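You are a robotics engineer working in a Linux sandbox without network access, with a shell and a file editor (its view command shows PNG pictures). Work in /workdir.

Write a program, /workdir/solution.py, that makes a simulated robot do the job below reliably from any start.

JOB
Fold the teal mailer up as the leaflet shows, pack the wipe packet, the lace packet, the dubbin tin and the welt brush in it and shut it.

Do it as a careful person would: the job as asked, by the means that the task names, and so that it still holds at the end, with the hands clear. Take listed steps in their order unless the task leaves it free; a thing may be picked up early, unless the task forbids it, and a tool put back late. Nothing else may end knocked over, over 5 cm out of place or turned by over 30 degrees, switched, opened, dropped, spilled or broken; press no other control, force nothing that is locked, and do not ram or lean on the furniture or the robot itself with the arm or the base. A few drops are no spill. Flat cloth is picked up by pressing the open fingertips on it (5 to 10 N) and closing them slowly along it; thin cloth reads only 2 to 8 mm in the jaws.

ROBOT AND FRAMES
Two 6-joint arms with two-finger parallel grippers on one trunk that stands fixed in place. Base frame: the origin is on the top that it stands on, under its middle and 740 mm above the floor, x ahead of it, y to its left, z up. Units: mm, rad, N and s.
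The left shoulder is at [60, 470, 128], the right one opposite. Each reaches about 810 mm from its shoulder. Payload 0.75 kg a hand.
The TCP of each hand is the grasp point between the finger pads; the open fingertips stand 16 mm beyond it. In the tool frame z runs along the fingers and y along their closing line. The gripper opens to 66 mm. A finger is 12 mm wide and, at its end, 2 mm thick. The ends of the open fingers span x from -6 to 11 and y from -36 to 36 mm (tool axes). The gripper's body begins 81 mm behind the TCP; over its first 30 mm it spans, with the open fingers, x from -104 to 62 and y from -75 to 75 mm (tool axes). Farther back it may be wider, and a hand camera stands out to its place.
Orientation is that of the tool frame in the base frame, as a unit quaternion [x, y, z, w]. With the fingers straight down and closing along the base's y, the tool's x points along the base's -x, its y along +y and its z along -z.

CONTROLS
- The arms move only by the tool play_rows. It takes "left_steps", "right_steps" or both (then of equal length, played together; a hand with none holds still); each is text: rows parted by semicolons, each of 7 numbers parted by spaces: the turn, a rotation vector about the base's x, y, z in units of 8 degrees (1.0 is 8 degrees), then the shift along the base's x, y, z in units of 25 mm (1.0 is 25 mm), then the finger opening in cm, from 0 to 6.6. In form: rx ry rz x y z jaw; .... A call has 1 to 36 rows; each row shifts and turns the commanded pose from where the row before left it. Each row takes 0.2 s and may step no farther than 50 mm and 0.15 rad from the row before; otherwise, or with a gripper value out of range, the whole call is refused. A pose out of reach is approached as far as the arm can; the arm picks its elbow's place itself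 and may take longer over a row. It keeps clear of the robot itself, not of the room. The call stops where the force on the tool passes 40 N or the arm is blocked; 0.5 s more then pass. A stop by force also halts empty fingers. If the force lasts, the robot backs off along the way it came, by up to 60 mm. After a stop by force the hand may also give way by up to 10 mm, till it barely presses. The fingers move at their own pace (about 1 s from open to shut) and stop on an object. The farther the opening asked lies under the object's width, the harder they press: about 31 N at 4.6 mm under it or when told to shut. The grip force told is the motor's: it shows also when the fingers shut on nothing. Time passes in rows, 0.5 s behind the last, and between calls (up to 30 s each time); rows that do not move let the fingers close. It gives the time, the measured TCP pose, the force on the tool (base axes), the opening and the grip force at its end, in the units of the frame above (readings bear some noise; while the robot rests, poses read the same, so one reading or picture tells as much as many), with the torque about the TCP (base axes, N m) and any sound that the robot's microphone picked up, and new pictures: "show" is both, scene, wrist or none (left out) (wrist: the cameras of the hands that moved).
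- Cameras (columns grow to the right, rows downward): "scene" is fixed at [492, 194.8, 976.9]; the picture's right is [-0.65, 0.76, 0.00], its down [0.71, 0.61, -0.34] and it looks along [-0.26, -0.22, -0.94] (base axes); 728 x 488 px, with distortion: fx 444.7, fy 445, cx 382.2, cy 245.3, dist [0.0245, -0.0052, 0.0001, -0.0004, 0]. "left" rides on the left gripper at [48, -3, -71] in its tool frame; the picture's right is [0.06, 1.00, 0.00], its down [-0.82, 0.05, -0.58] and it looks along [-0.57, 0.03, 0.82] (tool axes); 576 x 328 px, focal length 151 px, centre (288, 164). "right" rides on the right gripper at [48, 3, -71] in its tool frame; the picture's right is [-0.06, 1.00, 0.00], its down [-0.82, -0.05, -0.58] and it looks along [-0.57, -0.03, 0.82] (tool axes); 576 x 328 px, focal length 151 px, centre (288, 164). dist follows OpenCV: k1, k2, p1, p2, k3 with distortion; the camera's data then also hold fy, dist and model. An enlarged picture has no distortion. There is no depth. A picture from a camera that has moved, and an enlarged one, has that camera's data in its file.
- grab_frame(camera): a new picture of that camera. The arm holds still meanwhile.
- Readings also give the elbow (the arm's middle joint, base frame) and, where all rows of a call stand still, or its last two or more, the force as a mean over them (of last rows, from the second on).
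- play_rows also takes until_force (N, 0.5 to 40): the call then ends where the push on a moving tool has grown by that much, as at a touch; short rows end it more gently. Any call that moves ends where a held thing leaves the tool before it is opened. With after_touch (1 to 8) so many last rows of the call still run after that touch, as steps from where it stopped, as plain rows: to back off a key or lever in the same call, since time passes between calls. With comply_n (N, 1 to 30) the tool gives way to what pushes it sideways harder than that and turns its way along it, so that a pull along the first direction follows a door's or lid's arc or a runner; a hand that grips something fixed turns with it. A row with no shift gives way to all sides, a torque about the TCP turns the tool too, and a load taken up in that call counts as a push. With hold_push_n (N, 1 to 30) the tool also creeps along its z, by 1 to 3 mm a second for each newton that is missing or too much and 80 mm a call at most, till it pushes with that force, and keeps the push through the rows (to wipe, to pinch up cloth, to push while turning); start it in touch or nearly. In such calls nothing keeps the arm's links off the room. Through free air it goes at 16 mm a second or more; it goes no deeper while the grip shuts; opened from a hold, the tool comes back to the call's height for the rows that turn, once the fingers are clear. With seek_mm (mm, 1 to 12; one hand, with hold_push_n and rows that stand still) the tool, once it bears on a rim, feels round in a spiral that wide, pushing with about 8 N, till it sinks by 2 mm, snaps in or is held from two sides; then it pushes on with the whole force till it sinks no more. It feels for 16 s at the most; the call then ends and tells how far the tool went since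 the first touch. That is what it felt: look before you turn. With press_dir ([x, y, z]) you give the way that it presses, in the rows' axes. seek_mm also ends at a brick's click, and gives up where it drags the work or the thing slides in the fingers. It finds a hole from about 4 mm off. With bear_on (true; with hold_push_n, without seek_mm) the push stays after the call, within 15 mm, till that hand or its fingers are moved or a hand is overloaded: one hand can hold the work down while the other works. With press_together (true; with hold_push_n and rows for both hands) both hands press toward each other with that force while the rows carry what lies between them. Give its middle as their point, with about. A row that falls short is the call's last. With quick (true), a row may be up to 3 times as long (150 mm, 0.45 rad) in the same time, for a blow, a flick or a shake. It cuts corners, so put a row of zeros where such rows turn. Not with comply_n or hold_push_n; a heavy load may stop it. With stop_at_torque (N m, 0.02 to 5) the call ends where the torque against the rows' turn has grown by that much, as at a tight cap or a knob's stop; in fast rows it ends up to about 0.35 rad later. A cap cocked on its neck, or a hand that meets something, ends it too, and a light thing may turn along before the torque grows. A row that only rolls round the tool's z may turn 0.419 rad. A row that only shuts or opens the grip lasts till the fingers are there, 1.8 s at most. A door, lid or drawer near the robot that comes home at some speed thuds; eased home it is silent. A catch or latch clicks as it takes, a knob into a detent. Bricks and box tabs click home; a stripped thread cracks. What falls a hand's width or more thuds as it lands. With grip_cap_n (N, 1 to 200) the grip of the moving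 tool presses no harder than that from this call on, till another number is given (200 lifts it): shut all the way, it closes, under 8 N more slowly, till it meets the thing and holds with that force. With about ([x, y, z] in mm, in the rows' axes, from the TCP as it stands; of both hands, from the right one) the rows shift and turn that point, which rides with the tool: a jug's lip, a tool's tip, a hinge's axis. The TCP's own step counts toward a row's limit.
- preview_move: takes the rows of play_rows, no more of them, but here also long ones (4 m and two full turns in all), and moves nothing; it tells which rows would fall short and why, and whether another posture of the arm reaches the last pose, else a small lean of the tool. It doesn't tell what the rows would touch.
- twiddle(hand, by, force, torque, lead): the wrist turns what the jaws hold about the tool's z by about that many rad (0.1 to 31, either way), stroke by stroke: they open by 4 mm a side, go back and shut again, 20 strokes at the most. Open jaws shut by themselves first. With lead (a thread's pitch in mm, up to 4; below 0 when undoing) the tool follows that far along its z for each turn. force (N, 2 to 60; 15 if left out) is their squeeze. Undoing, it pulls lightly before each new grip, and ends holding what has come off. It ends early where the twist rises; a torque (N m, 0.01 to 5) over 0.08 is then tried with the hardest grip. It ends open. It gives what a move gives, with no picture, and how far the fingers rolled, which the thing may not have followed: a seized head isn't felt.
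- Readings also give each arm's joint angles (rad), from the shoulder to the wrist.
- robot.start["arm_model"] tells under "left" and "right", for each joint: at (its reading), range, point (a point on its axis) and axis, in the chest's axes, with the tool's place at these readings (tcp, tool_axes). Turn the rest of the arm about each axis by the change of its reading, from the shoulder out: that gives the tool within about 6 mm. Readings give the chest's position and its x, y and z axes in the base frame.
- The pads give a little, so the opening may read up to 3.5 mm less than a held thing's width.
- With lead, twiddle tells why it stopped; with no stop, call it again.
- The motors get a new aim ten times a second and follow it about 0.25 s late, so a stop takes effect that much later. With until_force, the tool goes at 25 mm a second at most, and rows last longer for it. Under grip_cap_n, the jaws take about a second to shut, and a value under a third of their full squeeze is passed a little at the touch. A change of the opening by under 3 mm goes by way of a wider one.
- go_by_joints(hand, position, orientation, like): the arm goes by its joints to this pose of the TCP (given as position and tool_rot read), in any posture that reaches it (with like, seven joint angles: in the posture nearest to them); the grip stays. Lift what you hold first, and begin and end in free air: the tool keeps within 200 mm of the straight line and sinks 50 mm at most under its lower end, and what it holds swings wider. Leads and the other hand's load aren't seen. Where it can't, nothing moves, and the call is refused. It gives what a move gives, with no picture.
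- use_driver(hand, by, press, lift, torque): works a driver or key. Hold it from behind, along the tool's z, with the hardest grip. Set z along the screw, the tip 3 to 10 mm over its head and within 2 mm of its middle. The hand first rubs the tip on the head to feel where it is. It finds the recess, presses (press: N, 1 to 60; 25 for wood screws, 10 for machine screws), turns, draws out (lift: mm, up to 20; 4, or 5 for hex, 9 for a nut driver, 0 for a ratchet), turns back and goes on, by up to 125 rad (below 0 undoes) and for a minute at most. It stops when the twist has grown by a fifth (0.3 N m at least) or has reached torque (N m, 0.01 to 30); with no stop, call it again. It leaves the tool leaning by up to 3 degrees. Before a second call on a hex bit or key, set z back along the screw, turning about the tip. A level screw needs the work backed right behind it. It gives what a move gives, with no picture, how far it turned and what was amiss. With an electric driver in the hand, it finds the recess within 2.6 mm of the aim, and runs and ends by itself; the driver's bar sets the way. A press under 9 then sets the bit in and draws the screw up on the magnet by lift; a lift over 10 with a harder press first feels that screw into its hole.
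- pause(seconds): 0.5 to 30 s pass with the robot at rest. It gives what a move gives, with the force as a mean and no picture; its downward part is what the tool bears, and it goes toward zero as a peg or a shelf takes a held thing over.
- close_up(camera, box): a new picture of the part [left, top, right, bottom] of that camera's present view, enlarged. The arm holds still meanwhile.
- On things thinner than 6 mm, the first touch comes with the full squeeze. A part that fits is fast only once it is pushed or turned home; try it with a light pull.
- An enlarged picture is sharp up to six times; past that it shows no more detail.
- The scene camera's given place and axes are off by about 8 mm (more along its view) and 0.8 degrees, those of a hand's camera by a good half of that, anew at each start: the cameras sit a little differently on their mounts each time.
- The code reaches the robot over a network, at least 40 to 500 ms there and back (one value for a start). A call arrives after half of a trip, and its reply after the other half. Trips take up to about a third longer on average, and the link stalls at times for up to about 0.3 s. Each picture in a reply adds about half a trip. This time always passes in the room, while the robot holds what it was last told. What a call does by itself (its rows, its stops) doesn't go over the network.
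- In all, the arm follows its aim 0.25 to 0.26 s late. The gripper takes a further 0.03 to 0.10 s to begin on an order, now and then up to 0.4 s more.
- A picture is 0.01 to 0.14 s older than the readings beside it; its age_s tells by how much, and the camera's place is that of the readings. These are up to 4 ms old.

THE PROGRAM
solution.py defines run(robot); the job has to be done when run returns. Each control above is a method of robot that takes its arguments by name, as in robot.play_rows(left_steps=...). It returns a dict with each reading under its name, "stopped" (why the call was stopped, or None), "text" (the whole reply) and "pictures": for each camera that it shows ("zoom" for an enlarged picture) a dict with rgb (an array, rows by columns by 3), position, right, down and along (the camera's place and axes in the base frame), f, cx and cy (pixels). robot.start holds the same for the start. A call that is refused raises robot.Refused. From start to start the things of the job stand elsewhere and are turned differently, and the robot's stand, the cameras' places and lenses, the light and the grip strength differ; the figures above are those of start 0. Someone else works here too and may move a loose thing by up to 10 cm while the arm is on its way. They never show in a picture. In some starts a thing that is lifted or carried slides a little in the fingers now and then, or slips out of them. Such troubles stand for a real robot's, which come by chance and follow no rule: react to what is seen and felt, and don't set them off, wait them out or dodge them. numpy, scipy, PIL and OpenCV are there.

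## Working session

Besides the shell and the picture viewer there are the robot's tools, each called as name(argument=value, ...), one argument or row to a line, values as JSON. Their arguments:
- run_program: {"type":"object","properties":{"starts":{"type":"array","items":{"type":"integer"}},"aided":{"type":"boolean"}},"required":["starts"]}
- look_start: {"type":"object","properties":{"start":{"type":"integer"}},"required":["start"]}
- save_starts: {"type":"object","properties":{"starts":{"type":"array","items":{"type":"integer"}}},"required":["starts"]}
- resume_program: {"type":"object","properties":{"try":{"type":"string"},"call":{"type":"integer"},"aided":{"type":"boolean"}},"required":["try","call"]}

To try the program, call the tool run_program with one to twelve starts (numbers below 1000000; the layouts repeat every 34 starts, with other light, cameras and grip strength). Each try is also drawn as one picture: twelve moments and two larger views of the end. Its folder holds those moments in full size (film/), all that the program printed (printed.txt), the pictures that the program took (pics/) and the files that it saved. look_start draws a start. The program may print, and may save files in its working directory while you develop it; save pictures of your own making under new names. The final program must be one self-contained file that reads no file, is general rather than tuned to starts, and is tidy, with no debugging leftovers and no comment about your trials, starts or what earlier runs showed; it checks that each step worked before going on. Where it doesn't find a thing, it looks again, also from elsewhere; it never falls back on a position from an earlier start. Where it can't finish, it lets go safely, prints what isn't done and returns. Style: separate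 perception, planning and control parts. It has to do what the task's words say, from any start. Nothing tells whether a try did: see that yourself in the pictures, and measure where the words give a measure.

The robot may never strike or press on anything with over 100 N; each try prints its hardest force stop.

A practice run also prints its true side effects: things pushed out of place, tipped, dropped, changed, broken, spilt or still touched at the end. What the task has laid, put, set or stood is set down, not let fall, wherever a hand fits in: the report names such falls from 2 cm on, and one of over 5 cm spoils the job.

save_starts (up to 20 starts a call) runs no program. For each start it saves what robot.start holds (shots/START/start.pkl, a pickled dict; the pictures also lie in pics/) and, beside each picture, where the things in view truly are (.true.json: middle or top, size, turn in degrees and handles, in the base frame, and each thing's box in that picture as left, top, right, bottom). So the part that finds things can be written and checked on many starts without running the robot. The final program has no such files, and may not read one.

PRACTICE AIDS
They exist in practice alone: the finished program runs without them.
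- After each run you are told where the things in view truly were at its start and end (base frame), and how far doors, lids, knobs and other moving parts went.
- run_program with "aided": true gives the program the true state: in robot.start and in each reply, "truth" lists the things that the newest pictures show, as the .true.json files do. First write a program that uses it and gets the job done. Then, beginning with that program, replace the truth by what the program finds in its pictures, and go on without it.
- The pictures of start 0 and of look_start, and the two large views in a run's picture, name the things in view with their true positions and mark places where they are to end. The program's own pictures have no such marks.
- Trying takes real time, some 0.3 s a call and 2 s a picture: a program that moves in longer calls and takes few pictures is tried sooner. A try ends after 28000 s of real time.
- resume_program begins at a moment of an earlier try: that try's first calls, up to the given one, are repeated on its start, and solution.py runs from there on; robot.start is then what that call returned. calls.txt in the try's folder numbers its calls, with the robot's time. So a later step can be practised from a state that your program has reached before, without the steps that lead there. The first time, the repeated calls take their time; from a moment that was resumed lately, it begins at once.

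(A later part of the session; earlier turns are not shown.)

```bash
cd /workdir; cat src/5_control.py
```

```text
# ======================================================================================
# Control: the arms' kinematics, and moving their soft joints
# ======================================================================================

UPPER_ARM, FOREARM, WRIST, ELBOW_BEND = 305.85, 300.0, 199.7, 1.3748
FLANGE = np.array([[0, 0, 1.0], [0, 1, 0], [-1, 0, 0]])
LOWEST = np.array([-3.03, -1.79, 0.06, -3.03, -1.81, -3.03])
HIGHEST = np.array([3.03, 1.2, 3.08, 3.03, 2.18, 3.03])
EASY = np.array([0.9, 0.3, 1.2, 0, 1.6, 0])  # of an arm's postures, the one nearest to this is taken
STIFFNESS = np.array([45, 265, 227, 25, 70, 10.0])  # N m a rad
PLAY = np.array([3.5, 10.5, 8.5, 4, 4.5, 3]) / 1000  # how far friction holds each joint back
TIP = np.array([0, 0, 16.0])  # the fingertips in the tool frame
# How far off the joints' zeros, the arm's foot and the camera's mount may be.
ERROR_SIGMA = np.r_[0.008, 0.01, 0.01, [0.03] * 3, [2] * 3, [0.01] * 3, 4, 4, 5, [0.008] * 3]


def shoulder(side):
    return np.array([60, 470 * side, 128.0])


def chain(side, q):
    """The tool's pose, and a point on each joint's axis with its direction."""
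    waist = turn(UP, -side * q[0])
    elbow = shoulder(side) + waist @ turn(EY, q[1] - ELBOW_BEND) @ EX * UPPER_ARM
    forearm = waist @ turn(EY, q[1] + q[2] - np.pi / 2)
    wrist = elbow + forearm[:, 0] * FOREARM
    rolled = forearm @ turn(EX, -side * q[3])
    bent = rolled @ turn(EY, q[4])
    R = bent @ turn(EX, -side * q[5]) @ FLANGE
    points = np.array([shoulder(side), shoulder(side), elbow, wrist, wrist, wrist])
    axes = np.array([-side * UP, waist[:, 1], waist[:, 1], -side * forearm[:, 0], rolled[:, 1], -side * bent[:, 0]])
    return pose(wrist + R[:, 2] * WRIST, R), points, axes


def solve_joints(side, T, near):
    """The joint angles nearest to `near` that give the tool pose T, or None where it is too far."""
    wrist = T[:3, 3] - T[:3, 2] * WRIST - shoulder(side)
    span = np.linalg.norm(wrist)
    if span > UPPER_ARM + FOREARM - 0.5:
        return None
    heading, rise = np.arctan2(wrist[1], wrist[0]), np.arctan2(wrist[2], np.hypot(*wrist[:2]))
    upper = rise + np.arccos((UPPER_ARM**2 + span**2 - FOREARM**2) / (2 * UPPER_ARM * span))
    lower = rise - np.arccos((FOREARM**2 + span**2 - UPPER_ARM**2) / (2 * FOREARM * span))
    W = (turn(UP, heading) @ turn(EY, -lower)).T @ T[:3, :3] @ FLANGE.T
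    postures = []
    for s in (1, -1):
        roll, twirl = np.arctan2(s * W[1, 0], -s * W[2, 0]), np.arctan2(s * W[0, 1], s * W[0, 2])
        bend = s * np.arccos(np.clip(W[0, 0], -1, 1))
        q = np.array([-side * heading, ELBOW_BEND - upper, np.pi / 2 - ELBOW_BEND + upper - lower, -side * roll, bend, -side * twirl])
        q[[3, 5]] += 2 * np.pi * np.round((near - q)[[3, 5]] / (2 * np.pi))
        postures.append(q)
    return min(postures, key=lambda q: np.abs(q - near).sum())


def tool_at(tip, z, y, finger=0.0):
    """The tool pose that puts the point `finger` mm along y from between the fingertips at `tip`."""
    R = frame(z, y)
    return pose(np.asarray(tip, float) - R @ (TIP + finger * EY), R)


@dataclass
class Way:
    """One goal of a hand; what is None stays as it is."""

    pose: np.ndarray = None
    jaw: float = None
    push: np.ndarray = (0, 0, 0)  # the force that the hand is to exert there
    finger: float = 0.0  # where along the tool's y that force acts
    speed: float = None
    swing: bool = False  # straight through the joints' angles, not through space
    rows: int = 0  # the least number of rows; if given, the jaws go gradually too


class Arm:
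    """One arm: its readings, its calibration, and what it has been told."""

    def __init__(self, side, reply):
        self.side, self.name = side, HAND[side]
        self.errors = np.zeros(len(ERROR_SIGMA))
        self.read(reply)
        self.rest_here()
        self.jaw = min(self.width, 66)
        self.mount = inverse(self.reading) @ told_pose(reply["pictures"][self.name])

    def read(self, reply):
        self.reading = pose(reply[self.name + "_position"], Rotation.from_quat(reply[self.name + "_tool_rot"]).as_matrix())
        self.q = np.delete(np.array(reply[self.name + "_joint angles"], float), 2)
        finer = solve_joints(self.side, self.reading, self.q)
        if finer is not None and np.abs(finer - self.q).max() < 0.02:
            self.q = finer
        self.width = reply[self.name + "_gripper_width"]

    def rest_here(self):
        """Take the measured pose for the commanded one, as the robot does after a stop."""
        self.command, self.goal = self.reading, self.true()
        self.aim = self.loaded = self.q
        self.lead, self.trim, self.push = np.zeros(6), np.zeros(6), np.zeros(4)
        self.adrift = True

    def foot(self, errors):
        origin = pose(shoulder(self.side) * [1, 1, 0])
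        return origin @ twist(errors[6:12]) @ inverse(origin)

    def true(self, q=None, errors=None):
        """Where the tool truly is at these joint readings."""
        errors = self.errors if errors is None else errors
        return self.foot(errors) @ chain(self.side, (self.q if q is None else q) + errors[:6])[0]

    def camera(self, q=None, errors=None):
        errors = self.errors if errors is None else errors
        return self.true(q, errors) @ self.mount @ twist(errors[12:])

    def tip(self):
        return put(self.true(), TIP)

    def lag(self):
        return put(self.goal, TIP) - self.tip()

    def miss(self):
        tips = TIP + np.outer([0.5, -0.5], EY) * self.jaw
        return np.linalg.norm(put(self.true(), tips) - put(self.goal, tips), axis=1).max()

    def posture(self, T, near=EASY):
        """The joint readings at which the tool truly has the pose T, or None."""
        q = solve_joints(self.side, inverse(self.foot(self.errors)) @ T, near)
        if q is not None:
            q = q - self.errors[:6]
            if (q > LOWEST).all() and (q < HIGHEST).all():
                return q
        return None

    def reach(self, T, near=EASY):
        q = self.posture(T, near)
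        if q is None:
            raise Trouble(f"the {self.name} hand cannot reach {np.round(T[:3, 3])}")
        return q

    def path(self, start, q0, end, swing):
        """The joint angles as a function of the fraction of the way."""
        if swing:
            q1 = self.reach(end)
            return lambda t: q0 + (q1 - q0) * t
        guides = [q0]
        for t in np.arange(1, 9) / 8:
            guides.append(self.reach(blend(start, end, t), guides[-1]))
        return lambda t: self.reach(blend(start, end, t), guides[round(t * 8)])

    def command_for(self, q, push, jaw):
        """Command the pose at which the soft joints stand at q against gravity, friction and the push.

        Returns the step from the previous command, in the units of a row.
        """
        T, points, axes = chain(self.side, q)
        loaded = q + np.cross(axes, put(T, TIP + push[3] * EY) - points) @ push[:3] / 1000 / STIFFNESS

        def leverage(arm):
            return -np.cross(axes, arm)[:, 2]

        sag = (leverage(points[3] - points) * [0, 22, 27, 0, 0, 0] + leverage(points[2] - points) * [0, 28, 0, 0, 0, 0]) / 1e6
        sag += leverage(T[:3, 2]) * [0, 3, 4, 9, 2, 0] / 1e3
        self.lead = np.clip(self.lead + (loaded - self.loaded) / 0.0015, -1, 1)
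        before, self.command = self.command, chain(self.side, loaded - sag + self.trim + self.lead * PLAY)[0]
        self.aim, self.loaded, self.push, self.jaw, self.goal = q, loaded, push, jaw, self.true(q)
        spin = rotvec(self.command[:3, :3] @ before[:3, :3].T)
        return np.r_[np.degrees(spin) / 8, (self.command[:3, 3] - before[:3, 3]) / 25]


class Rig:
    """Both arms and the cameras."""

    def __init__(self, robot):
        self.robot = robot
        self.arm = {side: Arm(side, robot.start) for side in SIDES}
        self.lens = {name: View(picture) for name, picture in robot.start["pictures"].items()}
        self.scene_correction = np.eye(4)
        self.clicks = 0

    def take(self, reply):
        for arm in self.arm.values():
            arm.read(reply)
        self.clicks += str(reply.get("heard", "")).count("click")
        return reply

    def view(self, side=None, points=None):
        """A picture by a hand's camera, or by the scene camera; if points are given, enlarged to just hold them."""
        name = HAND.get(side, "scene")
        lens = self.lens[name]
        camera = self.arm[side].camera() if side else self.scene_correction @ lens.pose
        if points is None:
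            view = View(self.robot.grab_frame(camera=name)["pictures"][name], self.scene_correction)
        else:
            pixels = np.clip(lens.project(points, camera)[0], 0, lens.size)
            half = max(np.ptp(pixels, axis=0) / lens.size) / 2
            half = np.clip(half, 0.1, 0.48) * lens.size
            middle = np.clip((pixels.min(0) + pixels.max(0)) / 2, half, lens.size - half)
            box = [int(v) for v in np.r_[middle - half, middle + half]]
            view = View(self.robot.close_up(camera=name, box=box)["pictures"]["zoom"], self.scene_correction)
        if side:
            told = self.arm[side].reading @ self.arm[side].mount
            view.pose = camera @ inverse(told) @ inverse(self.scene_correction) @ view.pose
        return view

    def anchor(self, side):
        """In free air: send the hand to its goal outright, so that later rows count from a known pose."""
        arm = self.arm[side]
        command, before = chain(side, arm.aim)[0], arm.q
        self.take(self.robot.go_by_joints(
            hand=arm.name,
            position=command[:3, 3].tolist(),
            orientation=Rotation.from_matrix(command[:3, :3]).as_quat().tolist(),
            like=np.insert(arm.aim, 2, 0).tolist(),
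        ))
        arm.command, arm.loaded, arm.lead = command, arm.aim, np.sign(arm.aim - before)
        arm.trim, arm.adrift = np.zeros(6), False

    def move(self, ways, speed=150, spin=0.65, hold=0, **options):
        """Lead each hand through its list of ways, the lists in step; `hold` rows of rest follow."""
        last = {side: (self.arm[side].goal, self.arm[side].aim, self.arm[side].push, self.arm[side].jaw) for side in ways}
        rows = {side: [] for side in ways}
        for i in range(max(map(len, ways.values()))):
            legs, count = {}, 1
            for side, sequence in ways.items():
                way, arm = sequence[min(i, len(sequence) - 1)], self.arm[side]
                start, q0, push0, jaw0 = last[side]
                end, jaw = start if way.pose is None else way.pose, jaw0 if way.jaw is None else way.jaw
                path, push = arm.path(start, q0, end, way.swing), np.r_[way.push, way.finger]
                if way.swing:
                    arm.trim = arm.trim * 0.4
                poses = [chain(side, path(t))[0] for t in np.linspace(0, 1, 9)]
                steps = [inverse(a) @ b for a, b in zip(poses, poses[1:])]
                seconds = 8 * max(max(np.linalg.norm(s[:3, 3]) / (way.speed or speed), np.linalg.norm(rotvec(s[:3, :3])) / spin) for s in steps)
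                count = max(count, way.rows, int(np.ceil(seconds / 0.2 - 1e-6)))
                legs[side] = (path, push0, push, jaw0 if way.rows else jaw, jaw)
                last[side] = (end, path(1), push, jaw)
            for side, (path, push0, push, jaw0, jaw) in legs.items():
                rows[side] += [(path(t), push0 + (push - push0) * t, jaw0 + (jaw - jaw0) * t) for t in np.arange(1, count + 1) / count]
        self.play({side: r + r[-1:] * hold for side, r in rows.items()}, **options)

    def play(self, rows, **options):
        """Play rows of (joint angles, push, jaw opening); raises Trouble if the robot stops short."""
        text = {side: [] for side in rows}
        for row in zip(*rows.values()):
            steps = {side: self.arm[side].command_for(*goal) for side, goal in zip(rows, row)}
            parts = 1 + int(max(max(np.linalg.norm(s[:3]) / 1.05, np.linalg.norm(s[3:]) / 1.95) for s in steps.values()))
            for side, step in steps.items():
                jaw = np.clip(self.arm[side].jaw / 10, 0, 6.6)
                text[side] += [" ".join(f"{v:.4f}" for v in (*step / parts, jaw))] * parts
        for first in range(0, max(map(len, text.values())), 36):
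            call = {HAND[side] + "_steps": ";".join(lines[first:first + 36]) for side, lines in text.items()}
            reply = self.take(self.robot.play_rows(**call, **options, show="none"))
            short = [str(reply[key]) for key in reply if "out of reach" in key]
            if reply["stopped"] or short:
                for arm in self.arm.values():
                    arm.rest_here()
                raise Trouble(reply["stopped"] or short[0])

    def settle(self, sides, within=0.7):
        """In free air: work the joints through their friction until the fingertips stand where they should."""
        for _ in range(4):
            off = [self.arm[side] for side in sides if self.arm[side].miss() > within]
            if not off:
                return
            for arm in off:
                error = arm.aim - arm.q
                far, along = np.abs(error) > 0.0007, arm.lead * np.sign(error) > 0.9
                arm.trim = arm.trim + np.clip(error, -0.015, 0.015) * far * np.where(along, 1, 0.3)
                arm.lead = np.where(far, np.sign(error), arm.lead)
            self.play({arm.side: [(arm.aim, arm.push, arm.jaw)] for arm in off})

    def follow(self, side, ways, within=3.0, tries=3, down=None):
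        """Lead the fingertips through the ways against a load that is learnt from how far they trail.

        Only the arm's soft directions need that: round its waist, and upright unless `down` fixes that push.
        """
        arm = self.arm[side]
        for way in ways:
            for _ in range(tries):
                radial = (arm.tip() - shoulder(side)) * [1, 1, 0]
                sideways = np.cross(UP, unit(radial))
                give = radial @ radial / 1000 / STIFFNESS[0]  # mm a newton
                across = np.clip(arm.push[:3] @ sideways + arm.lag() @ sideways / give, -9, 9)
                upward = np.clip(arm.push[2] + 0.7 * arm.lag()[2], -12, 12) if down is None else -down
                self.move({side: [replace(way, push=across * sideways + upward * UP, rows=2)]})
                if np.hypot(arm.lag() @ sideways, arm.lag()[2] * (down is None)) < within:
                    break
```

```bash
cd /workdir; cat old/steps.py
```

```text
HAND_AT={1:'left',-1:'right'}
UP=np.array([0,0,1.]);ROLL=1
def sind(a): return np.sin(np.radians(a))
def cosd(a): return np.cos(np.radians(a))
def face(name,angles,X,Y):
    """a point on a panel's printed outside, and the normal that points away from it"""
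    F=fold(angles)[name];return put(F,np.array([X,Y,0.])),-F[:3,2]
def slant(heading,dip):
    """tool z and y for fingers that point `dip` below the level; heading 0 is inward from the side, 90 from the front"""
    u=np.array([-sind(heading),-cosd(heading),0]);return u*cosd(dip)-UP*sind(dip),-u*sind(dip)-UP*cosd(dip)
class Job:
    def __init__(s,rig,M): s.rig=rig;s.M=M
    def at(s,side,tip,z,y,jaw=0,finger=0,push=(0,0,0),close=None,**kw):
        """a Way in the mailer's frame, written for the left hand and mirrored for the right; finger +-1 puts that fingertip at tip"""
        m=np.diag([1.,side,1,1]);off=finger*(jaw/2+1);T=s.M@m@tool(tip,z,y,off)@m
        return Way(T,jaw if close is None else close,push=np.r_[s.M[:3,:3]@m[:3,:3]@np.asarray(push,float),off*side],**kw)
    def go(s,sides,ways,settle=False,**kw):
        sides=np.atleast_1d(sides).tolist();ok=s.rig.move(**{HAND_AT[k]:ways(k) if callable(ways) else ways for k in sides},**kw)
        if settle: s.rig.settle(*[HAND_AT[k] for k in sides])
        return ok
    def up(s,side,dz=60,dX=0,dY=0,**kw):
        T=s.rig.arm[HAND_AT[side]].goal.copy();T[:3,3]+=s.M[:3,:3]@[dX,dY*side,dz];return Way(T,**kw)
    def away(s,k,X=20,Y=190,h=110):
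        s.go(k,lambda k:[s.up(k,max(5,h-put(s.rig.arm[HAND_AT[k]].goal,UP*TIP)[2])),s.at(k,(X,Y,h),-UP,(0,1,0),66,swing=True)])
    def pin(s,k,X,Y,lean=(0,-.35),y=(-1,0,0),force=20,jaw=50):
        W=lambda h,**kw:s.at(k,(X,Y,h),[*lean,-1],y,jaw,**kw)
        s.go(k,[W(100,swing=True),W(15),W(5,speed=25),W(5,push=(0,0,-force),rows=3)],hold=1)
    def nip_way(s,k,hinge,out,R,a,dz=0,f=0,shut=False,lean=0,low=0.7,**kw):
        out=np.array([*out,0.]);jaw=min(66,R+7);tilt=np.degrees((3-low)/jaw);w=jaw-(3+a/20 if a else 0)
        e=out*cosd(a-tilt)+UP*sind(a-tilt);n=out*sind(a-tilt)-UP*cosd(a-tilt)
        return s.at(k,np.r_[hinge,3+dz+lean*6]+out*(R+2.5-jaw+(jaw-w)/2),n-[0,lean,0],e,w,-1,push=-UP*f,close=R-8 if shut else 66 if a else jaw,**kw)
    def nip_down(s,ks,W,press):
        s.go(ks,lambda k:[W(k,0,90,swing=True),W(k,0,12),W(k,0,5,speed=25)],settle=True)
        s.go(ks,lambda k:[W(k,0,0,speed=15),W(k,0,f=press,rows=2)])
    def nip_off(s,ks,W,a):
        s.go(ks,lambda k:[W(k,a(k),1,shut=True,rows=2),W(k,a(k),3),W(k,a(k),4)],hold=2,grip_cap_n=200)
        s.go(ks,lambda k:[W(k,a(k),12),W(k,a(k)/2,70)])
    def nip(s,k,hinge,out,R,angle,press=18):
        W=lambda k,*a,**kw:s.nip_way(k,hinge,out,R,*a,**kw)
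        s.nip_down(k,W,press)
        s.go(k,[W(k,0,f=press,shut=True)],hold=2,grip_cap_n=9)
        s.go(k,[W(k,a,f=press+2,shut=True) for a in np.linspace(0,angle,5)[1:]],turn=0.4);tell(s.rig,s.M,'rolled',[HAND_AT[k]])
        s.nip_off(k,W,lambda k:angle)
    def nip_front(s,angle=50,press=19):
        W=lambda k,*a,**kw:s.nip_way(k,(59,82),(1,0),60.7,*a,lean=.33,low=0,**kw);lag={1:6,-1:9}
        s.nip_down([1,-1],W,press)
        s.go(-1,W(-1,0,f=press,shut=True),hold=2,grip_cap_n=10)
        s.go(-1,W(-1,6,f=press+5,shut=True),turn=0.3);tell(s.rig,s.M,'6')
        s.go(1,W(1,0,f=press,shut=True),hold=2,grip_cap_n=10)
        s.go([1,-1],lambda k:W(k,9-(k>0)*6,f=press+5,shut=True),turn=0.3);tell(s.rig,s.M,'9')
        s.go(-1,[W(-1,9,f=press,rows=0)],hold=2);s.go(-1,[W(-1,0,f=press-4)],turn=0.4);tell(s.rig,s.M,'back')
        s.go(-1,W(-1,0,f=press,shut=True),hold=2);tell(s.rig,s.M,'again')
        s.go([1,-1],lambda k:[W(k,a-lag[k],f=press+5,shut=True) for a in np.linspace(9,angle,6)[1:]],turn=0.3);tell(s.rig,s.M,'rolled')
        s.nip_off([1,-1],W,lambda k:angle-lag[k])
    def front(s):
        def S(X,h,Y=60,dip=28,f=(0,0,0),jaw=66,**k): return s.at(1,(X,Y,h),*slant(55,dip),jaw,1,push=f,**k)
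        def A(a,r=54,f=0,**k): return S(59+r*cosd(a)+2.5*sind(a),1.5+r*sind(a)-2.5*cosd(a),f=(-f*sind(a),0,f*cosd(a)),**k)
        def B(a,r=46,f=0,**k): return A(a,r,f,Y=45,dip=np.interp(a,[60,160],[42,48]),jaw=22,**k)
        s.pin(-1,-20,22,(.35,-.2),(0,1,0),14)
        s.go(1,[B(40,110,swing=True),B(8,70)],settle=True);s.go(1,B(9,50,speed=30));tell(s.rig,s.M,'under')
        s.go(1,[B(a,np.interp(a,[20,50],[50,46]),np.interp(a,[20,60,135,150],[3.5,3.5,3.5,6])) for a in np.linspace(20,168,16)],speed=40);tell(s.rig,s.M,'168')
        s.go(1,[B(172,46,14,rows=2)],speed=40,hold=2);tell(s.rig,s.M,'press')
        s.go(1,[B(a,r,f) for a,r,f in ((165,46,3),(140,46,2),(115,50,1),(98,58,0),(90,75,0),(85,95,0))],speed=60)
    def back_wall(s,k):
        def W(a,lean,jaw=0,f=0,s_=40,**kw):
            F=fold({'back':a,'back ear+':93})['back ear+'];p=put(F,np.array([-59-32,95+s_,1.5]));n=fold({'back':a})['back'][:3,2]
            t=np.cross([0,1,0],p-[-59,p[1],1.5]);return s.at(k,p,(sind(lean),0,-cosd(lean)),(0,1,0),jaw,push=unit(t)*f,**kw)
        s.go(k,[W(0,50,30,s_=100,swing=True),W(0,55,30)],settle=True);s.go(k,W(0,55),hold=2,grip_cap_n=20);tell(s.rig,s.M,'ear held')
        for a0,a1 in ((0,30),(30,62),(62,75)):
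            s.go(k,[W(a,55-a*.93,f=np.interp(a,[0,12,60],[0,6,4.5])) for a in np.linspace(a0,a1,5)[1:]],speed=40);tell(s.rig,s.M,f'back {a1}')
            if a1==62: s.go(-k,[s.up(-k,6,rows=2),s.up(-k,40,15,15),s.up(-k,125,25,45)]);s.away(-k,X=20,Y=260,h=160);tell(s.rig,s.M,f'pin off')
    def back_more(s,k,by):
        a=s.rig.arm[HAND_AT[k]];H=s.M@pose([-59,0,1.5],np.eye(3));T=a.true()
        G=H@pose([0,0,0],ry(np.radians(by)))@inv(H)@T;G[2,3]=a.goal[2,3]+G[2,3]-T[2,3]
        s.go(k,Way(G,push=np.r_[s.M[:3,:3]@[1,0,-6],0]),speed=30)
    def hold_front(s,k):
        def H(r,jaw,a=86,**kw): return s.at(k,(59+r*cosd(a),45,1.5+r*sind(a)),(-cosd(a),-.3,-sind(a)),(-1,0,0),jaw,**kw)
        s.go(k,[H(95,40,swing=True),H(40,40)]);s.go(k,[H(40,0)],hold=1);s.go(k,[H(40,0,push=(0,0,-12),rows=2)])
    def front_way(s,k,r,jaw,a=86,dz=0,**kw): return s.at(k,(59+r*cosd(a),22+(r-42)*.35,1.5+r*sind(a)+dz),(-cosd(a),-.35,-sind(a)),(-1,0,0),jaw,**kw)
    def take_front(s,k):
        s.go(k,[s.front_way(k,95,40,swing=True),s.front_way(k,42,40)],settle=True);s.go(k,[s.front_way(k,42,0)],hold=2)
    def leave_front(s,k): s.go(k,s.front_way(k,42,30),hold=3);s.go(k,s.up(k,50))
    def carry(s,k,M):
        s.take_front(k);s.M=M;s.go(k,s.front_way(k,42,0),speed=70,settle=True);s.leave_front(k)
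    def let_go(s,k,jaw=40):
        s.go(k,[Way(rows=2),Way(jaw=jaw)],hold=3);s.go(k,s.up(k,60))
    def front_ear(s,k):
        def W(e,f=0,dz=0,**kw):
            p,n=face('front ear+',{'front':86,'front ear+':e},59+38,95+44)
            return s.at(k,p+n*6+UP*dz,-UP-n*.2,(-1,0,0),push=-n*f,**kw)
        s.go(k,[W(-65,dz=60,swing=True),W(-65)]+[W(a,f=1.2,speed=60) for a in np.linspace(-45,178,12)]+[W(178,f=3.5,rows=2)],hold=2);tell(s.rig,s.M,'ear')
        s.go(k,[W(a,f=1.2*max(0,a-90)/90) for a in np.linspace(170,80,7)]+[W(80,dz=60)],speed=80)
    def back_ear(s,k):
        def W(e,f=0,R=44,**kw):
            p,n=face('back ear+',{'back ear+':e},-86,95+R)
            return s.at(k,p+n*2,*slant(25,np.interp(e,[60,160],[45,75])),22,1,push=-n*f,**kw)
        s.go(k,[W(45,R=110,swing=True),W(9,R=66)],settle=True);s.go(k,W(11,R=46,speed=30));tell(s.rig,s.M,'under')
        s.go(k,[W(e,1.5,R=np.interp(e,[20,60],[46,42])) for e in np.linspace(18,172,12)]+[W(172,10,42,rows=2)],speed=60,hold=1);tell(s.rig,s.M,'over')
        s.go(k,[W(e,f,R) for e,f,R in ((168,1,42),(145,.5,44),(120,0,52),(105,0,66),(100,0,100))],speed=80)
    def side_way(s,k,o,t,i,f=0,R=45,dip=45,head=20,jaw=0,finger=1,X=5,**kw):
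        p,n=face('inner+',{'outer+':o,'top+':t,'inner+':i},X,166.1+R)
        return s.at(k,p+n*2,*slant(head,dip),jaw,finger,push=-n*f,**kw)
    def wall_way(s,k,jaw,Z=30,X=10,**kw): return s.at(k,(X,95.2,Z),(0,0,-1),(0,1,0),jaw,**kw)
    def take_wall(s,k):
        s.go(k,[s.wall_way(k,36,100,swing=True),s.wall_way(k,36)],settle=True);s.go(k,s.wall_way(k,0),hold=2,grip_cap_n=200)
    def side(s,k,lift,lower):
        def W(o,t,i,R,f=0,dip=44,head=12,**kw):
            p,n=face('inner+',{'outer+':o,'top+':t,'inner+':i},12,166.1+R);z,y=slant(head,dip)
            return s.at(k,p+n*4,z,np.cross(z,y)*ROLL,0,push=-n*f,**kw)
        lift();tell(s.rig,s.M,'lifted',[HAND_AT[-k]])
        s.go(k,[W(35,0,0,110,swing=True),W(7,0,0,71)],settle=True);s.go(k,W(8,0,0,48,speed=40));tell(s.rig,s.M,'under',[HAND_AT[k]])
        lower();tell(s.rig,s.M,'pinned')
        for P in ([(15,2,2,48,1.5,41),(28,3,3,47,1.5,35),(42,3,3,44,1.5,29),(56,4,4,38,1.5,25),(70,4,4,28,1.5,22),(82,4,4,26,1.5,22),(88,6,4,26,3,24)],[(89,15,9,26,4.5,30),(89,30,10,26,4.5,38),(89,45,10,26,4.5,46)],[(89,60,10,26,4.5,54),(89,75,10,26,4.5,62),(89,90,10,26,4.5,68)]):
            s.go(k,[W(*p) for p in P],speed=50);tell(s.rig,s.M,'roll',[HAND_AT[k]])
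        s.go(k,[W(o,t,i,R,0,d) for o,t,i,R,d in ((86,84,10,28,68),(78,75,10,32,65),(62,60,6,40,55),(52,52,4,55,50),(42,42,2,90,50))],speed=60);tell(s.rig,s.M,'rest',[HAND_AT[k]])
    def second_side(s,k):
        def lift():
            w=s.wall_way(-k,0);H=s.M@pose([0,-k*100,0],np.eye(3));w.pose=H@pose([0,0,2],rx(k*.08))@inv(H)@w.pose;s.go(-k,w,speed=40,settle=True)
        s.side(k,lift,lambda:s.go(-k,[s.wall_way(-k,0),s.wall_way(-k,0,push=(0,0,-12),rows=2)],speed=40))
    def straddle(s,k,X=10,R=44):
        def P(o,t,i): p,n=face('inner+',{'outer+':o,'top+':t,'inner+':i},X,166.1+R);return p+n*1.2,n
        def A(o,t,i,dip,f=0,**kw): p,n=P(o,t,i);return s.at(k,p,*slant(0,dip),66,-1,push=-n*f,**kw)
        def I(t,i,f=0,**kw):
            p,n=P(89,t,i);w=101.7-p[1];drop=min(np.sqrt(max(68**2-w*w,0)),max(1,p[2]-38))
            return s.at(k,p,*slant(0,np.degrees(np.arctan2(w,drop))),np.hypot(w,drop)-2,-1,push=(0,0,-f),**kw)
        a=s.rig.arm[HAND_AT[k]];T=lambda m:tell(s.rig,s.M,m+f' g{a.grip}',[HAND_AT[k]])
        s.go(k,[A(15,45,5,38,swing=True),A(30,45,5,31)],settle=True);T('ready')
        s.go(k,[A(o,47,4,d,f) for o,d,f in ((45,27,.5),(60,27,1),(75,29,1.5),(88,35,2))],speed=50);T('up')
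        s.go(k,[I(t,i,f) for t,i,f in ((62,4,2),(76,5,3),(88,8,3.5))],speed=50);T('flat')
        s.go(k,[I(90,i,3.5,rows=2) for i in (20,32,45)],speed=50);T('45')
        s.go(k,[I(88,60,2,rows=2),I(84,76,0,rows=2)],speed=50);T('72')
        s.go(k,[I(80,88,-2,rows=2)],speed=50,grip_cap_n=200);T('88')
        for _ in range(4):
            s.go(k,s.wall_way(k,22,Z=20,X=X),hold=2,speed=40);T('eased')
            s.go(k,s.wall_way(k,0,Z=20,X=X),hold=4);T('shut')
            if a.width<10.5: break
        s.go(k,s.wall_way(k,24,Z=20,X=X),hold=2);T('open')
        s.go(k,s.wall_way(k,24,Z=80,X=X))
        P=lambda Z,**kw:s.at(k,(X,92,Z),(0,0,-1),(1,0,0),20,**kw)
        s.go(k,[P(80),P(68)],settle=True);s.go(k,[P(64,push=(0,0,-16),rows=3)],hold=3);T('press')
        s.go(k,[P(80)]);T('off')
    def seat(s,k,X=10):
        s.go(k,s.wall_way(k,0,Z=22,X=X),hold=6,grip_cap_n=7);tell(s.rig,s.M,'light',[HAND_AT[k]])
        s.go(k,s.wall_way(k,0,Z=19,X=X,push=(0,0,-14),rows=5),hold=3);tell(s.rig,s.M,'slid',[HAND_AT[k]])
        s.go(k,[s.wall_way(k,0,Z=19,X=X,rows=2),s.wall_way(k,26,Z=19,X=X)],hold=2,grip_cap_n=200);s.go(k,s.wall_way(k,26,Z=90,X=X));tell(s.rig,s.M,'seated',[HAND_AT[k]])
    def pinch(s,k,name,angles,X,Y,heading,jaw,back=0,**kw):
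        F=fold(angles)[name];z=F[:3,:3]@[cosd(heading),-sind(heading),0]
        return s.at(k,put(F,np.array([X,Y,1.5]))-z*back,z,F[:3,2],jaw,**kw)
    def tuck(s,k,A):
        def W(t,jaw=0,back=0,**kw): return s.pinch(k,'tuck',dict(A,tuck=t),-259,63,50,jaw,back,**kw)
        T=lambda m:tell(s.rig,s.M,m,[HAND_AT[k]])
        s.go(k,[W(0,40,70,swing=True),W(0,40)],settle=True);s.go(k,W(0),hold=4,grip_cap_n=200);T('held')
        for a in (40,80,120): s.go(k,[W(a-20),W(a)],turn=.5);T('tuck')
        s.go(k,[W(90),W(60)]);s.go(k,W(60,30),hold=2);s.go(k,W(60,30,60));T('off')
    def poke(s,k,name,angles,X,Y,heading,dip,f=0,off=0,push=(0,0,0),**kw):
        p,n=face(name,angles,X,Y);z,y=slant(heading,dip);return s.at(k,p+n*(2+off),z,np.cross(z,y)*ROLL,0,push=-n*f+push,**kw)
    def wings(s,A):
        def W(k,w,lid=0,jaw=0,back=0,**kw): return s.pinch(k,'wing+',dict(A,**{'wing+':w,'lid':lid}),-120.4-76,87.6+33,39,jaw,back,**kw)
        T=lambda m:tell(s.rig,s.M,m);B=[1,-1]
        s.go(B,lambda k:[W(k,0,0,40,70,swing=True),W(k,0,0,40)],settle=True);s.go(B,lambda k:W(k,0),hold=4,grip_cap_n=200);T('held')
        s.go(B,lambda k:[W(k,0,l,push=(0,0,-4)) for l in (10,20,35,50,65,76,84)],turn=.5);T('lid')
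        s.go(B,lambda k:[W(k,w,l,push=(0,0,-2)) for w,l in ((0,70),(0,55),(5,40),(20,28),(45,22))],turn=.5);T('back')
        s.go(B,lambda k:[W(k,a,20,push=(0,0,-3)) for a in (60,72,84,90,95)],turn=.5);T('wings')
        s.go(B,lambda k:[W(k,95,l,push=(0,0,-3)) for l in (27,34,41,47)],turn=.4);T('lid')
        s.go(B,lambda k:W(k,90,47,rows=2));s.go(B,lambda k:W(k,90,47,14),hold=3);T('open')
        s.go(B,lambda k:[W(k,90,46,14,20),W(k,90,42,14,45),W(k,50,30,14,80)]);T('off')
    def follow(s,k,ways,within=3,tries=3,most=12):
        """lead the fingertips through the ways against a load that is learnt from how far they trail"""
        a=s.rig.arm[HAND_AT[k]]
        for w in ways:
            for _ in range(tries):
                w.push=np.r_[np.clip(a.push[:3]+a.lag()*[.15,0,.7],-most,most),0];w.rows=2
                s.go(k,w)
                if np.linalg.norm(a.lag()[[0,2]])<within: break
    def backstop(s,k):
        W=lambda X,Z,Y=62,**kw:s.at(k,(X,Y,Z),(.55,-.8,-1),(1,0,0),0,**kw)
        s.go(k,[W(-85,90,125,swing=True),W(-78,28,80),W(-72,14),W(-66,6,speed=40)],settle=True);s.go(k,[W(-65,2,speed=20),W(-65,2,push=(0,0,-14),rows=3)])
    def tuck_in(s,A,k=-1,r=30):
        def P(lid,t,off=0,wide=0,**kw):
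            B=dict(A,lid=lid,tuck=t);p1,n1=face('lid',B,-235+22,-50);p2,n2=face('tuck',B,-235-r,-50);p1=p1+n1*1.5;p2=p2+n2*1.5
            y=unit(p1-p2);z=np.cross((0,1,0),y);z=unit(z*-np.sign(z[2])-[0,.4,0])
            return s.at(k,p1-z*off,z,y*FLIP,min(66,np.linalg.norm(p1-p2)-2+wide),FLIP,**kw)
        T=lambda m:tell(s.rig,s.M,m+vs(s.rig.arm[HAND_AT[k]].push[:3]));l,t=A['lid'],A['tuck']
        s.backstop(-k);T('stop')
        s.go(k,[P(l,t,off=50,swing=True),P(l,t,off=6)],settle=True);T('ready')
        for w in ((l,t),(l+2,68),(52,80),(55,92),(58,102),(61,108),(66,108),(71,106),(76,103),(79,100)):
            s.follow(k,[P(*w)]);T('tuck')
        if not globals().get('DRY'): s.rig.r.close_up(camera='scene',box=[330,160,560,360])
        def L(lid,f=0,off=0,dip=90,**kw):
            p,n=face('lid',dict(A,lid=lid),-235+22,-50);z,y=slant(90,dip);return s.at(k,p+UP*(1.5+off),z-[0,.4,0],-y*FLIP,50,FLIP,push=(0,0,-f),**kw)
        s.go(k,[P(79,100,push=(0,0,-3),rows=4)]);T('slack')
        s.go(k,[L(80,3,dip=48)],speed=50);T('free')
        s.go(k,[L(88,4,dip=70,speed=40),L(96,5,dip=85,speed=40),L(96,12,dip=85,rows=2)],hold=2);T('pressed')
        s.go(k,[L(96,dip=85,rows=2),L(90,off=60,dip=85)]);T('up')
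        s.go(-k,[s.up(-k,4,-3,rows=2),s.up(-k,20,-12,20),s.up(-k,90,-15,70)]);T('stop off')
FLIP=-1
```

```bash
cd /workdir; cat old/ctl.py old/dev.py old/e.py; cat mk lg build.py
```

```text
HANDS=('left','right')
TIP=16.0
PLAY=np.array([3.5,10.5,8.5,4,4.5,3])/1000
STIFF=np.array([45,265,227,25,70,10.])
EASY=np.array([.9,.3,1.2,0,1.6,0])
class Stuck(Exception): pass
def unit(v):
    v=np.asarray(v,float); return v/np.linalg.norm(v)
def frame(z,y):
    z=unit(z); y=np.asarray(y,float); y=unit(y-z*(y@z)); return np.c_[np.cross(y,z),y,z]
def inv(T): return pose(-T[:3,:3].T@T[:3,3],T[:3,:3].T)
def rotvec(R): return Rot.from_matrix(R).as_rotvec()
def blend(A,B,t): return pose(A[:3,3]+(B[:3,3]-A[:3,3])*t,Rot.from_rotvec(rotvec(B[:3,:3]@A[:3,:3].T)*t).as_matrix()@A[:3,:3])
CAL_SIGMA=np.array([.008,.01,.01,.03,.03,.03, 2,2,2,.01,.01,.01, 4,4,5,.008,.008,.008])
class Arm:
    def __init__(s,name,reply):
        s.name=name;s.cal=np.zeros(18);s.trim=np.zeros(6);s.lead=np.zeros(6)
        s.read(reply);s.resync();s.jaw=min(s.width,66)
        s.mount=inv(s.reading)@View(reply['pictures'][name]).T
    def read(s,r):
        h=s.name;s.reading=pose(r[h+'_position'],Rot.from_quat(r[h+'_tool_rot']).as_matrix())
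        q=qof(r,h);fine=ik(h,s.reading[:3,3],s.reading[:3,:3],q)
        s.q=fine if fine is not None and np.abs(fine-q).max()<0.02 else q
        s.force=np.array(r[h+'_ft_force']);s.width=r[h+'_gripper_width'];s.grip=r[h+'_grasp_force']
    def base(s,cal):
        sh=pose([60,470*SIDE[s.name],0],np.eye(3));return sh@twist(cal[6:12])@inv(sh)
    def true(s,q=None,cal=None):
        cal=s.cal if cal is None else cal
        return s.base(cal)@pose(*fk(s.name,(s.q if q is None else q)+cal[:6]))
    def camera(s,q=None,cal=None):
        cal=s.cal if cal is None else cal
        return s.true(q,cal)@s.mount@twist(cal[12:])
    def joints(s,T,near):
        T=inv(s.base(s.cal))@T;q=ik(s.name,T[:3,3],T[:3,:3],near)
        return None if q is None else q-s.cal[:6]
    def tip(s): return put(s.true(),np.array([0,0,TIP]))
    def lag(s): return put(s.goal,np.array([0,0,TIP]))-s.tip()
    def miss(s):
        tips=np.array([[0,s.jaw/2,TIP],[0,-s.jaw/2,TIP]]);return np.linalg.norm(put(s.true(),tips)-put(s.goal,tips),axis=1).max()
    def resync(s):
        s.cmd=s.reading.copy();s.aim=s.q.copy();s.sent=s.q.copy();s.loaded=s.q.copy();s.goal=s.true();s.lead=np.zeros(6);s.push=np.zeros(4)
    def reach(s,T,near):
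        q=s.joints(T,near)
        if q is None or (q<QLO+0.02).any() or (q>QHI-0.02).any(): raise Stuck(f'the {s.name} hand cannot reach {np.round(T[:3,3])} {q}')
        return q
    def path(s,T0,q0,T,swing):
        """joint angles along the straight line to T or, with swing, straight through the joints"""
        if swing:
            q=s.reach(T,EASY);return lambda t:q0+(q-q0)*t
        qs=[q0]
        for t in np.arange(1,9)/8: qs.append(s.reach(blend(T0,T,t),qs[-1]))
        return lambda t:s.reach(blend(T0,T,t),qs[int(round(t*8))])
    def row(s,q,push,jaw):
        """the row that takes the soft joints to q while the fingertips exert the force push"""
        p,R,pts,ax=chain(s.name,q)
        loaded=q+np.cross(ax,p+R[:,2]*TIP+R[:,1]*push[3]-pts)@push[:3]/1000/STIFF
        reach=lambda c:-np.cross(ax,c)[:,2]
        sag=reach(pts[3]-pts)*[0,22,27,0,0,0]/1e6+reach(pts[2]-pts)*[0,28,0,0,0,0]/1e6+reach(R[:,2])*[0,3,4,9,2,0]/1e3
        s.lead=np.clip(s.lead+(loaded-s.loaded)/0.0015,-1,1);s.sent=loaded-sag+s.trim+s.lead*PLAY;C=pose(*fk(s.name,s.sent))
        s.jaw,s.goal,s.aim,s.loaded,s.push=jaw,s.true(q),q,loaded,push
        return C
    def step(s,C):
        return np.r_[np.degrees(rotvec(C[:3,:3]@s.cmd[:3,:3].T))/8,(C[:3,3]-s.cmd[:3,3])/25]
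class Rig:
    def __init__(s,robot):
        s.r=robot;s.last=robot.start;s.arm={h:Arm(h,s.last) for h in HANDS};s.log=[]
    def took(s,r):
        s.last=r
        for a in s.arm.values(): a.read(r)
        return r
    def anchor(s,h,T,like=None):
        a=s.arm[h];q=a.joints(T,a.q if like is None else like);a.cmd=pose(*fk(h,q));q0=a.q
        s.took(s.r.go_by_joints(hand=h,position=[float(v) for v in a.cmd[:3,3]],orientation=[float(v) for v in Rot.from_matrix(a.cmd[:3,:3]).as_quat()],like=[float(v) for v in np.insert(q,2,0)]))
        a.lead=np.sign(q-q0);a.aim=q;a.loaded=q;a.sent=q;a.goal=T
    def move(s,speed=150,turn=0.65,hold=0,**kw):
        """each hand: a Way or a list of them; the lists are played in step"""
        way={h:kw.pop(h) for h in HANDS if h in kw}
        way={h:w if isinstance(w,list) else [w] for h,w in way.items()}
        at={h:(s.arm[h].goal,s.arm[h].push,s.arm[h].jaw,s.arm[h].aim) for h in way};rows={h:[] for h in way}
        for i in range(max(map(len,way.values()))):
            paths={};n=1
            for h,ws in way.items():
                if ws[min(i,len(ws)-1)].swing: s.arm[h].trim=s.arm[h].trim*0.4
                w=ws[min(i,len(ws)-1)];a=s.arm[h];T0,F0,j0,q0=at[h];T=T0 if w.pose is None else w.pose
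                paths[h]=path=a.path(T0,q0,T,w.swing);j=j0 if w.jaw is None else w.jaw
                P=[pose(*fk(h,path(t))) for t in np.linspace(0,1,9)]
                far=max(np.linalg.norm(A[:3,3]-B[:3,3]) for A,B in zip(P,P[1:]))*8;wide=max(np.linalg.norm(rotvec(A[:3,:3]@B[:3,:3].T)) for A,B in zip(P,P[1:]))*8
                n=max(n,w.rows,int(np.ceil(max(far/(w.speed or speed),wide/turn)/0.2-1e-6)))
                paths[h]=(path,F0,j0,np.asarray(w.push,float),j,w.rows);at[h]=(T,np.asarray(w.push,float),j,path(1))
            for h,(path,F0,j0,F,j,slow) in paths.items():
                rows[h]+=[(path(t),F0+(F-F0)*t,j0+(j-j0)*t if slow else j) for t in np.arange(1,n+1)/n]
        for h in way: rows[h]+=[rows[h][-1]]*hold
        return s.play(rows,**kw)
    def play(s,rows,show='none',**kw):
        text={h:[] for h in rows}
        for row in zip(*rows.values()):
            steps={}
            for h,r in zip(rows,row): a=s.arm[h];C=a.row(*r);steps[h]=a.step(C);a.cmd=C
            parts=int(max(max(np.linalg.norm(d[:3])/1.05,np.linalg.norm(d[3:])/1.95) for d in steps.values()))+1
            for h,d in steps.items(): text[h]+=[' '.join('%.4f'%v for v in [*d/parts,s.arm[h].jaw/10])]*parts
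        n=len(text[h])
        for i in range(0,n,36):
            args={h+'_steps':';'.join(t[i:i+36]) for h,t in text.items()}
            r=s.took(s.r.play_rows(**args,**kw,show=show if i+36>=n else 'none'))
            short=[k+': '+str(r[k]) for k in r if 'out of reach' in k]
            if r['stopped'] or short:
                print('  !!',r['stopped'],short)
                for a in s.arm.values():
                    if a.name in rows or r['stopped']: a.resync()
                return False
        for h in rows:
            a=s.arm[h];s.log.append((h,0,a.q,a.sent,a.lead,a.trim,a.force,r[h+'_torque']))
        return True
    def settle(s,*hands,within=0.7):
        """in free air: work the joints through their friction until the fingertips stand where they should"""
        for _ in range(4):
            off=[s.arm[h] for h in hands if s.arm[h].miss()>within]
            if not off: return
            for a in off:
                e=a.aim-a.q;far=np.abs(e)>0.0007;along=a.lead*np.sign(e)>0.9
                a.trim=a.trim+np.clip(e,-.015,.015)*far*np.where(along,1,.3);a.lead=np.where(far,np.sign(e),a.lead)
            s.play({a.name:[(a.aim,a.push,a.jaw)] for a in off})
class Way:
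    def __init__(s,pose=None,jaw=None,speed=None,push=(0,0,0,0),swing=False,rows=0):
        s.pose,s.jaw,s.speed,s.push,s.swing,s.rows=pose,jaw,speed,push,swing,rows
def tool(tip,z,y,finger=0.0):
    """tool pose that puts the point `finger` mm along y from the middle of the fingertips at `tip`"""
    R=frame(z,y);return pose(np.asarray(tip,float)-R@[0,finger,TIP],R)
def solve(res,sigma,x=None,rounds=3):
    x=np.zeros(len(sigma)) if x is None else x
    for it in range(rounds):
        r=res(x);J=np.array([(res(x+e*1e-2)-r)/1e-2 for e in np.diag(sigma)]).T;dx=np.zeros(len(x))
        for k in range(6):
            w=1/(1+((r+J@dx)/2.5)**2) if k else np.ones(len(r))
            dx=-np.linalg.solve(J.T@(J*w[:,None])+np.eye(len(x)),J.T@(w*r)+x/sigma)
        x=x+dx*sigma
    return x
def planar(x): return pose([x[0],x[1],0],rz(x[2]))
LOOKS=[((0,150),(0,-.3),0),((60,170),(.3,-.9),60),((-60,130),(-.2,-.7),-70),((-40,170),(0,-1.2),-120),((40,130),(.1,-.2),100),((0,170),(0,-1.1),170),((-90,140),(0,-.4),30),((70,140),(.5,-.4),-40)]
def calibrate(rig,M):
    obs=[]
    for (x,y),(dx,dy),roll in LOOKS:
        way={}
        for h,a in rig.arm.items():
            sd=SIDE[h];p=np.array([np.clip(M[0,3],200,300)+x,sd*y+0.5*M[1,3],110])
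            way[h]=Way(tool(p,[dx,sd*dy,-1],[0,1,0])@pose([0,0,0],rz(sd*np.radians(roll-40))),66,swing=True)
        try: rig.move(**way,speed=200,turn=0.68,show='wrist')
        except Stuck as e: print(e);continue
        for h,pic in rig.last['pictures'].items():
            a=rig.arm[h];v=View(pic);T=inv(M)@a.true();K=a.mount@twist(a.cal[12:])
            x,i=fit([v],lambda x:([T@twist(x)@K],{}),[12,12,12,.08,.08,.08],reaches=(30,30,25,18,12,8,5,3,2,1.5))
            print(h,i['n'],round(i['rms'],2),x[:3],np.degrees(x[3:]))
            if i['n']>60: obs.append((h,a.q,T@twist(x)@K,K,np.linalg.inv(np.linalg.cholesky(i['cov']+np.diag([.3,.3,.3,.002,.002,.002])**2))))
    def res(x):
        Mi=inv(M@planar(x[36:]));out=[]
        for h,q,C,K,W in obs:
            D=K@inv(C)@Mi@rig.arm[h].camera(q,x[:18] if h=='left' else x[18:36])@inv(K);out.append(W@np.r_[D[:3,3],rotvec(D[:3,:3])])
        return np.concatenate(out)
    x=solve(res,np.r_[CAL_SIGMA,CAL_SIGMA,10,10,.02])
    print('cal rms',res(x).std(),x[36:]*[1,1,57])
    for h,c in zip(HANDS,(x[:18],x[18:36])):
        a=rig.arm[h];a.cal=c;a.goal=a.true(a.aim);print(h,c/CAL_SIGMA)
    return M@planar(x[36:])
import pickle,os,time
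np.set_printoptions(precision=1,suppress=True,linewidth=200)
def true_M(r):
    m=[t for t in r['truth'] if t['name']=='teal mailer'][0];return planar([*m['centre'][:2],np.radians(m['yaw']-90)])
def vs(v,d=1): return '('+' '.join('%.*f'%(d,x) for x in v)+')'
def true_angles(r):
    A={}
    for t in r.get('truth',[]):
        if 'now' in t:
            n=t['name'][12:];sd='+' if 'right' in n else '-' if 'left' in n else ''
            n=n.replace('right ','').replace('left ','').replace(' wall','').replace('wall ','').replace('lid w','w').replace(' flap','')
            A[n+sd]=t['now']
    return A
def tell(rig,M=None,msg="",hands=HANDS,watch=None):
    T={t['name']:t for t in rig.last.get('truth',[])};m=T.get('teal mailer')
    if MUTE: TOLD.update(true_angles(rig.last));return
    s=f"{msg} #{rig.r._n-1}"
    for h in hands:
        a=rig.arm[h];Mi=inv(M) if M is not None else np.eye(4)
        s+=f" {h[0]}{vs(put(Mi,a.tip()),0)} e{vs(Mi[:3,:3]@(a.true()[:3,3]-a.goal[:3,3]),0)} F{vs(Mi[:3,:3]@a.force,0)} w{a.width:.0f}"
    if m: s+=f" | {vs(m['centre'],0)} {m['yaw']:.0f} {m['tilt']} "
    A=true_angles(rig.last);ch={n:v for n,v in A.items() if abs(v-TOLD.get(n,0))>0.9};TOLD.update(ch)
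    s+=' '.join(f"{n.replace('front ','f').replace('back ','b')}={v:.0f}" for n,v in sorted(ch.items()))
    for key in rig.last:
        if 'sound' in key or 'hear' in key: s+=f' {key}:{rig.last[key]}'
    print(s,*[l for l in rig.last.get('text','').splitlines() if 'click' in l or 'sound' in l or 'thud' in l])
def save(name,rig,*extra):
    pickle.dump(({h:a.__dict__ for h,a in rig.arm.items()},extra,rig.log),open(name+'.pkl','wb'))
    print('SAVED',name,'at call',rig.r._n-1,'t',rig.last['time_s'])
def restore(path,robot):
    arms,extra,log=pickle.load(open(path,'rb'));rig=Rig.__new__(Rig);rig.r=robot;rig.last=robot.start;rig.log=[];rig.arm={}
    for h,d in arms.items(): a=Arm.__new__(Arm);a.__dict__.update(d);rig.arm[h]=a;a.__dict__.setdefault('push',np.zeros(4));a.__dict__.setdefault('trim',np.zeros(6));a.__dict__.setdefault('loaded',a.aim)
    return rig,*extra
def quiet(run):
    def wrapped(robot):
        import builtins,traceback
        f=open('log.txt','w');p=builtins.print
        builtins.print=lambda *a,**k:p(*a,file=f,flush=True)
        try: run(robot)
        except Exception: f.write("\n".join(l[:150] for l in traceback.format_exc().splitlines()[-7:] if "^^" not in l and "~~" not in l))
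        builtins.print=p;f.close()
    wrapped.inner=run;return wrapped
def locate(rig,M,SC,half=270):
    v0=View(pickle.load(open('/workdir/shots/23/start.pkl','rb'))['pictures']['scene'])
    u,d=v0.project(put(M,np.array([-40,0,20])),SC);r=half*v0.f/d
    v=View(rig.r.close_up(camera='scene',box=[int(max(0,u[0]-r)),int(max(0,u[1]-r*.8)),int(min(728,u[0]+r)),int(min(488,u[1]+r*.8))])['pictures']['zoom'])
    C=SC@inv(v0.T)@v.T;A=ANG;A.update(true_angles(rig.last))
    x,i=fit([v],lambda x:([inv(M@planar(x))@C],A),[8,8,.05],reaches=(12,8,5,3,2,1.5))
    M=M@planar(x)
    if not MUTE: print('  at',vs(M[:2,3]),'%.1f'%np.degrees(rotvec(M[:3,:3])[2]),i['n'])
    return M
ANG={};TOLD={};MUTE=[]
def need(name,lo,hi=999):
    if not globals().get("DRY") and not lo<=TOLD.get(name,0)<=hi: raise Stuck((name,TOLD.get(name,0)))
@quiet
def run(robot):
    rig,M,SC=restore('/workdir/runs/054_start23/h.pkl',robot);J=Job(rig,M);s=J
    B=[1,-1];A={'back':84}
    s.tuck_in(dict(A,lid=49,tuck=55))
    s.away(B,X=20,Y=240,h=160);tell(rig,J.M,'end')
    if not globals().get('DRY'): rig.r.pause(seconds=10);rig.r.close_up(camera='scene',box=[330,160,560,360])
    save('i',rig,J.M,SC)
#!/bin/sh
cd /workdir && python3 build.py kin.py model.py ctl.py steps.py dev.py e.py && [ -n "$1" ] && python3 tools/dry.py $1
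#!/bin/sh
cd /workdir; d=$(ls -d runs/* | tail -1); echo $d; cat $d/log.txt
import sys
open('solution.py','w').write('\n'.join(open(f).read() for f in sys.argv[1:]))
```

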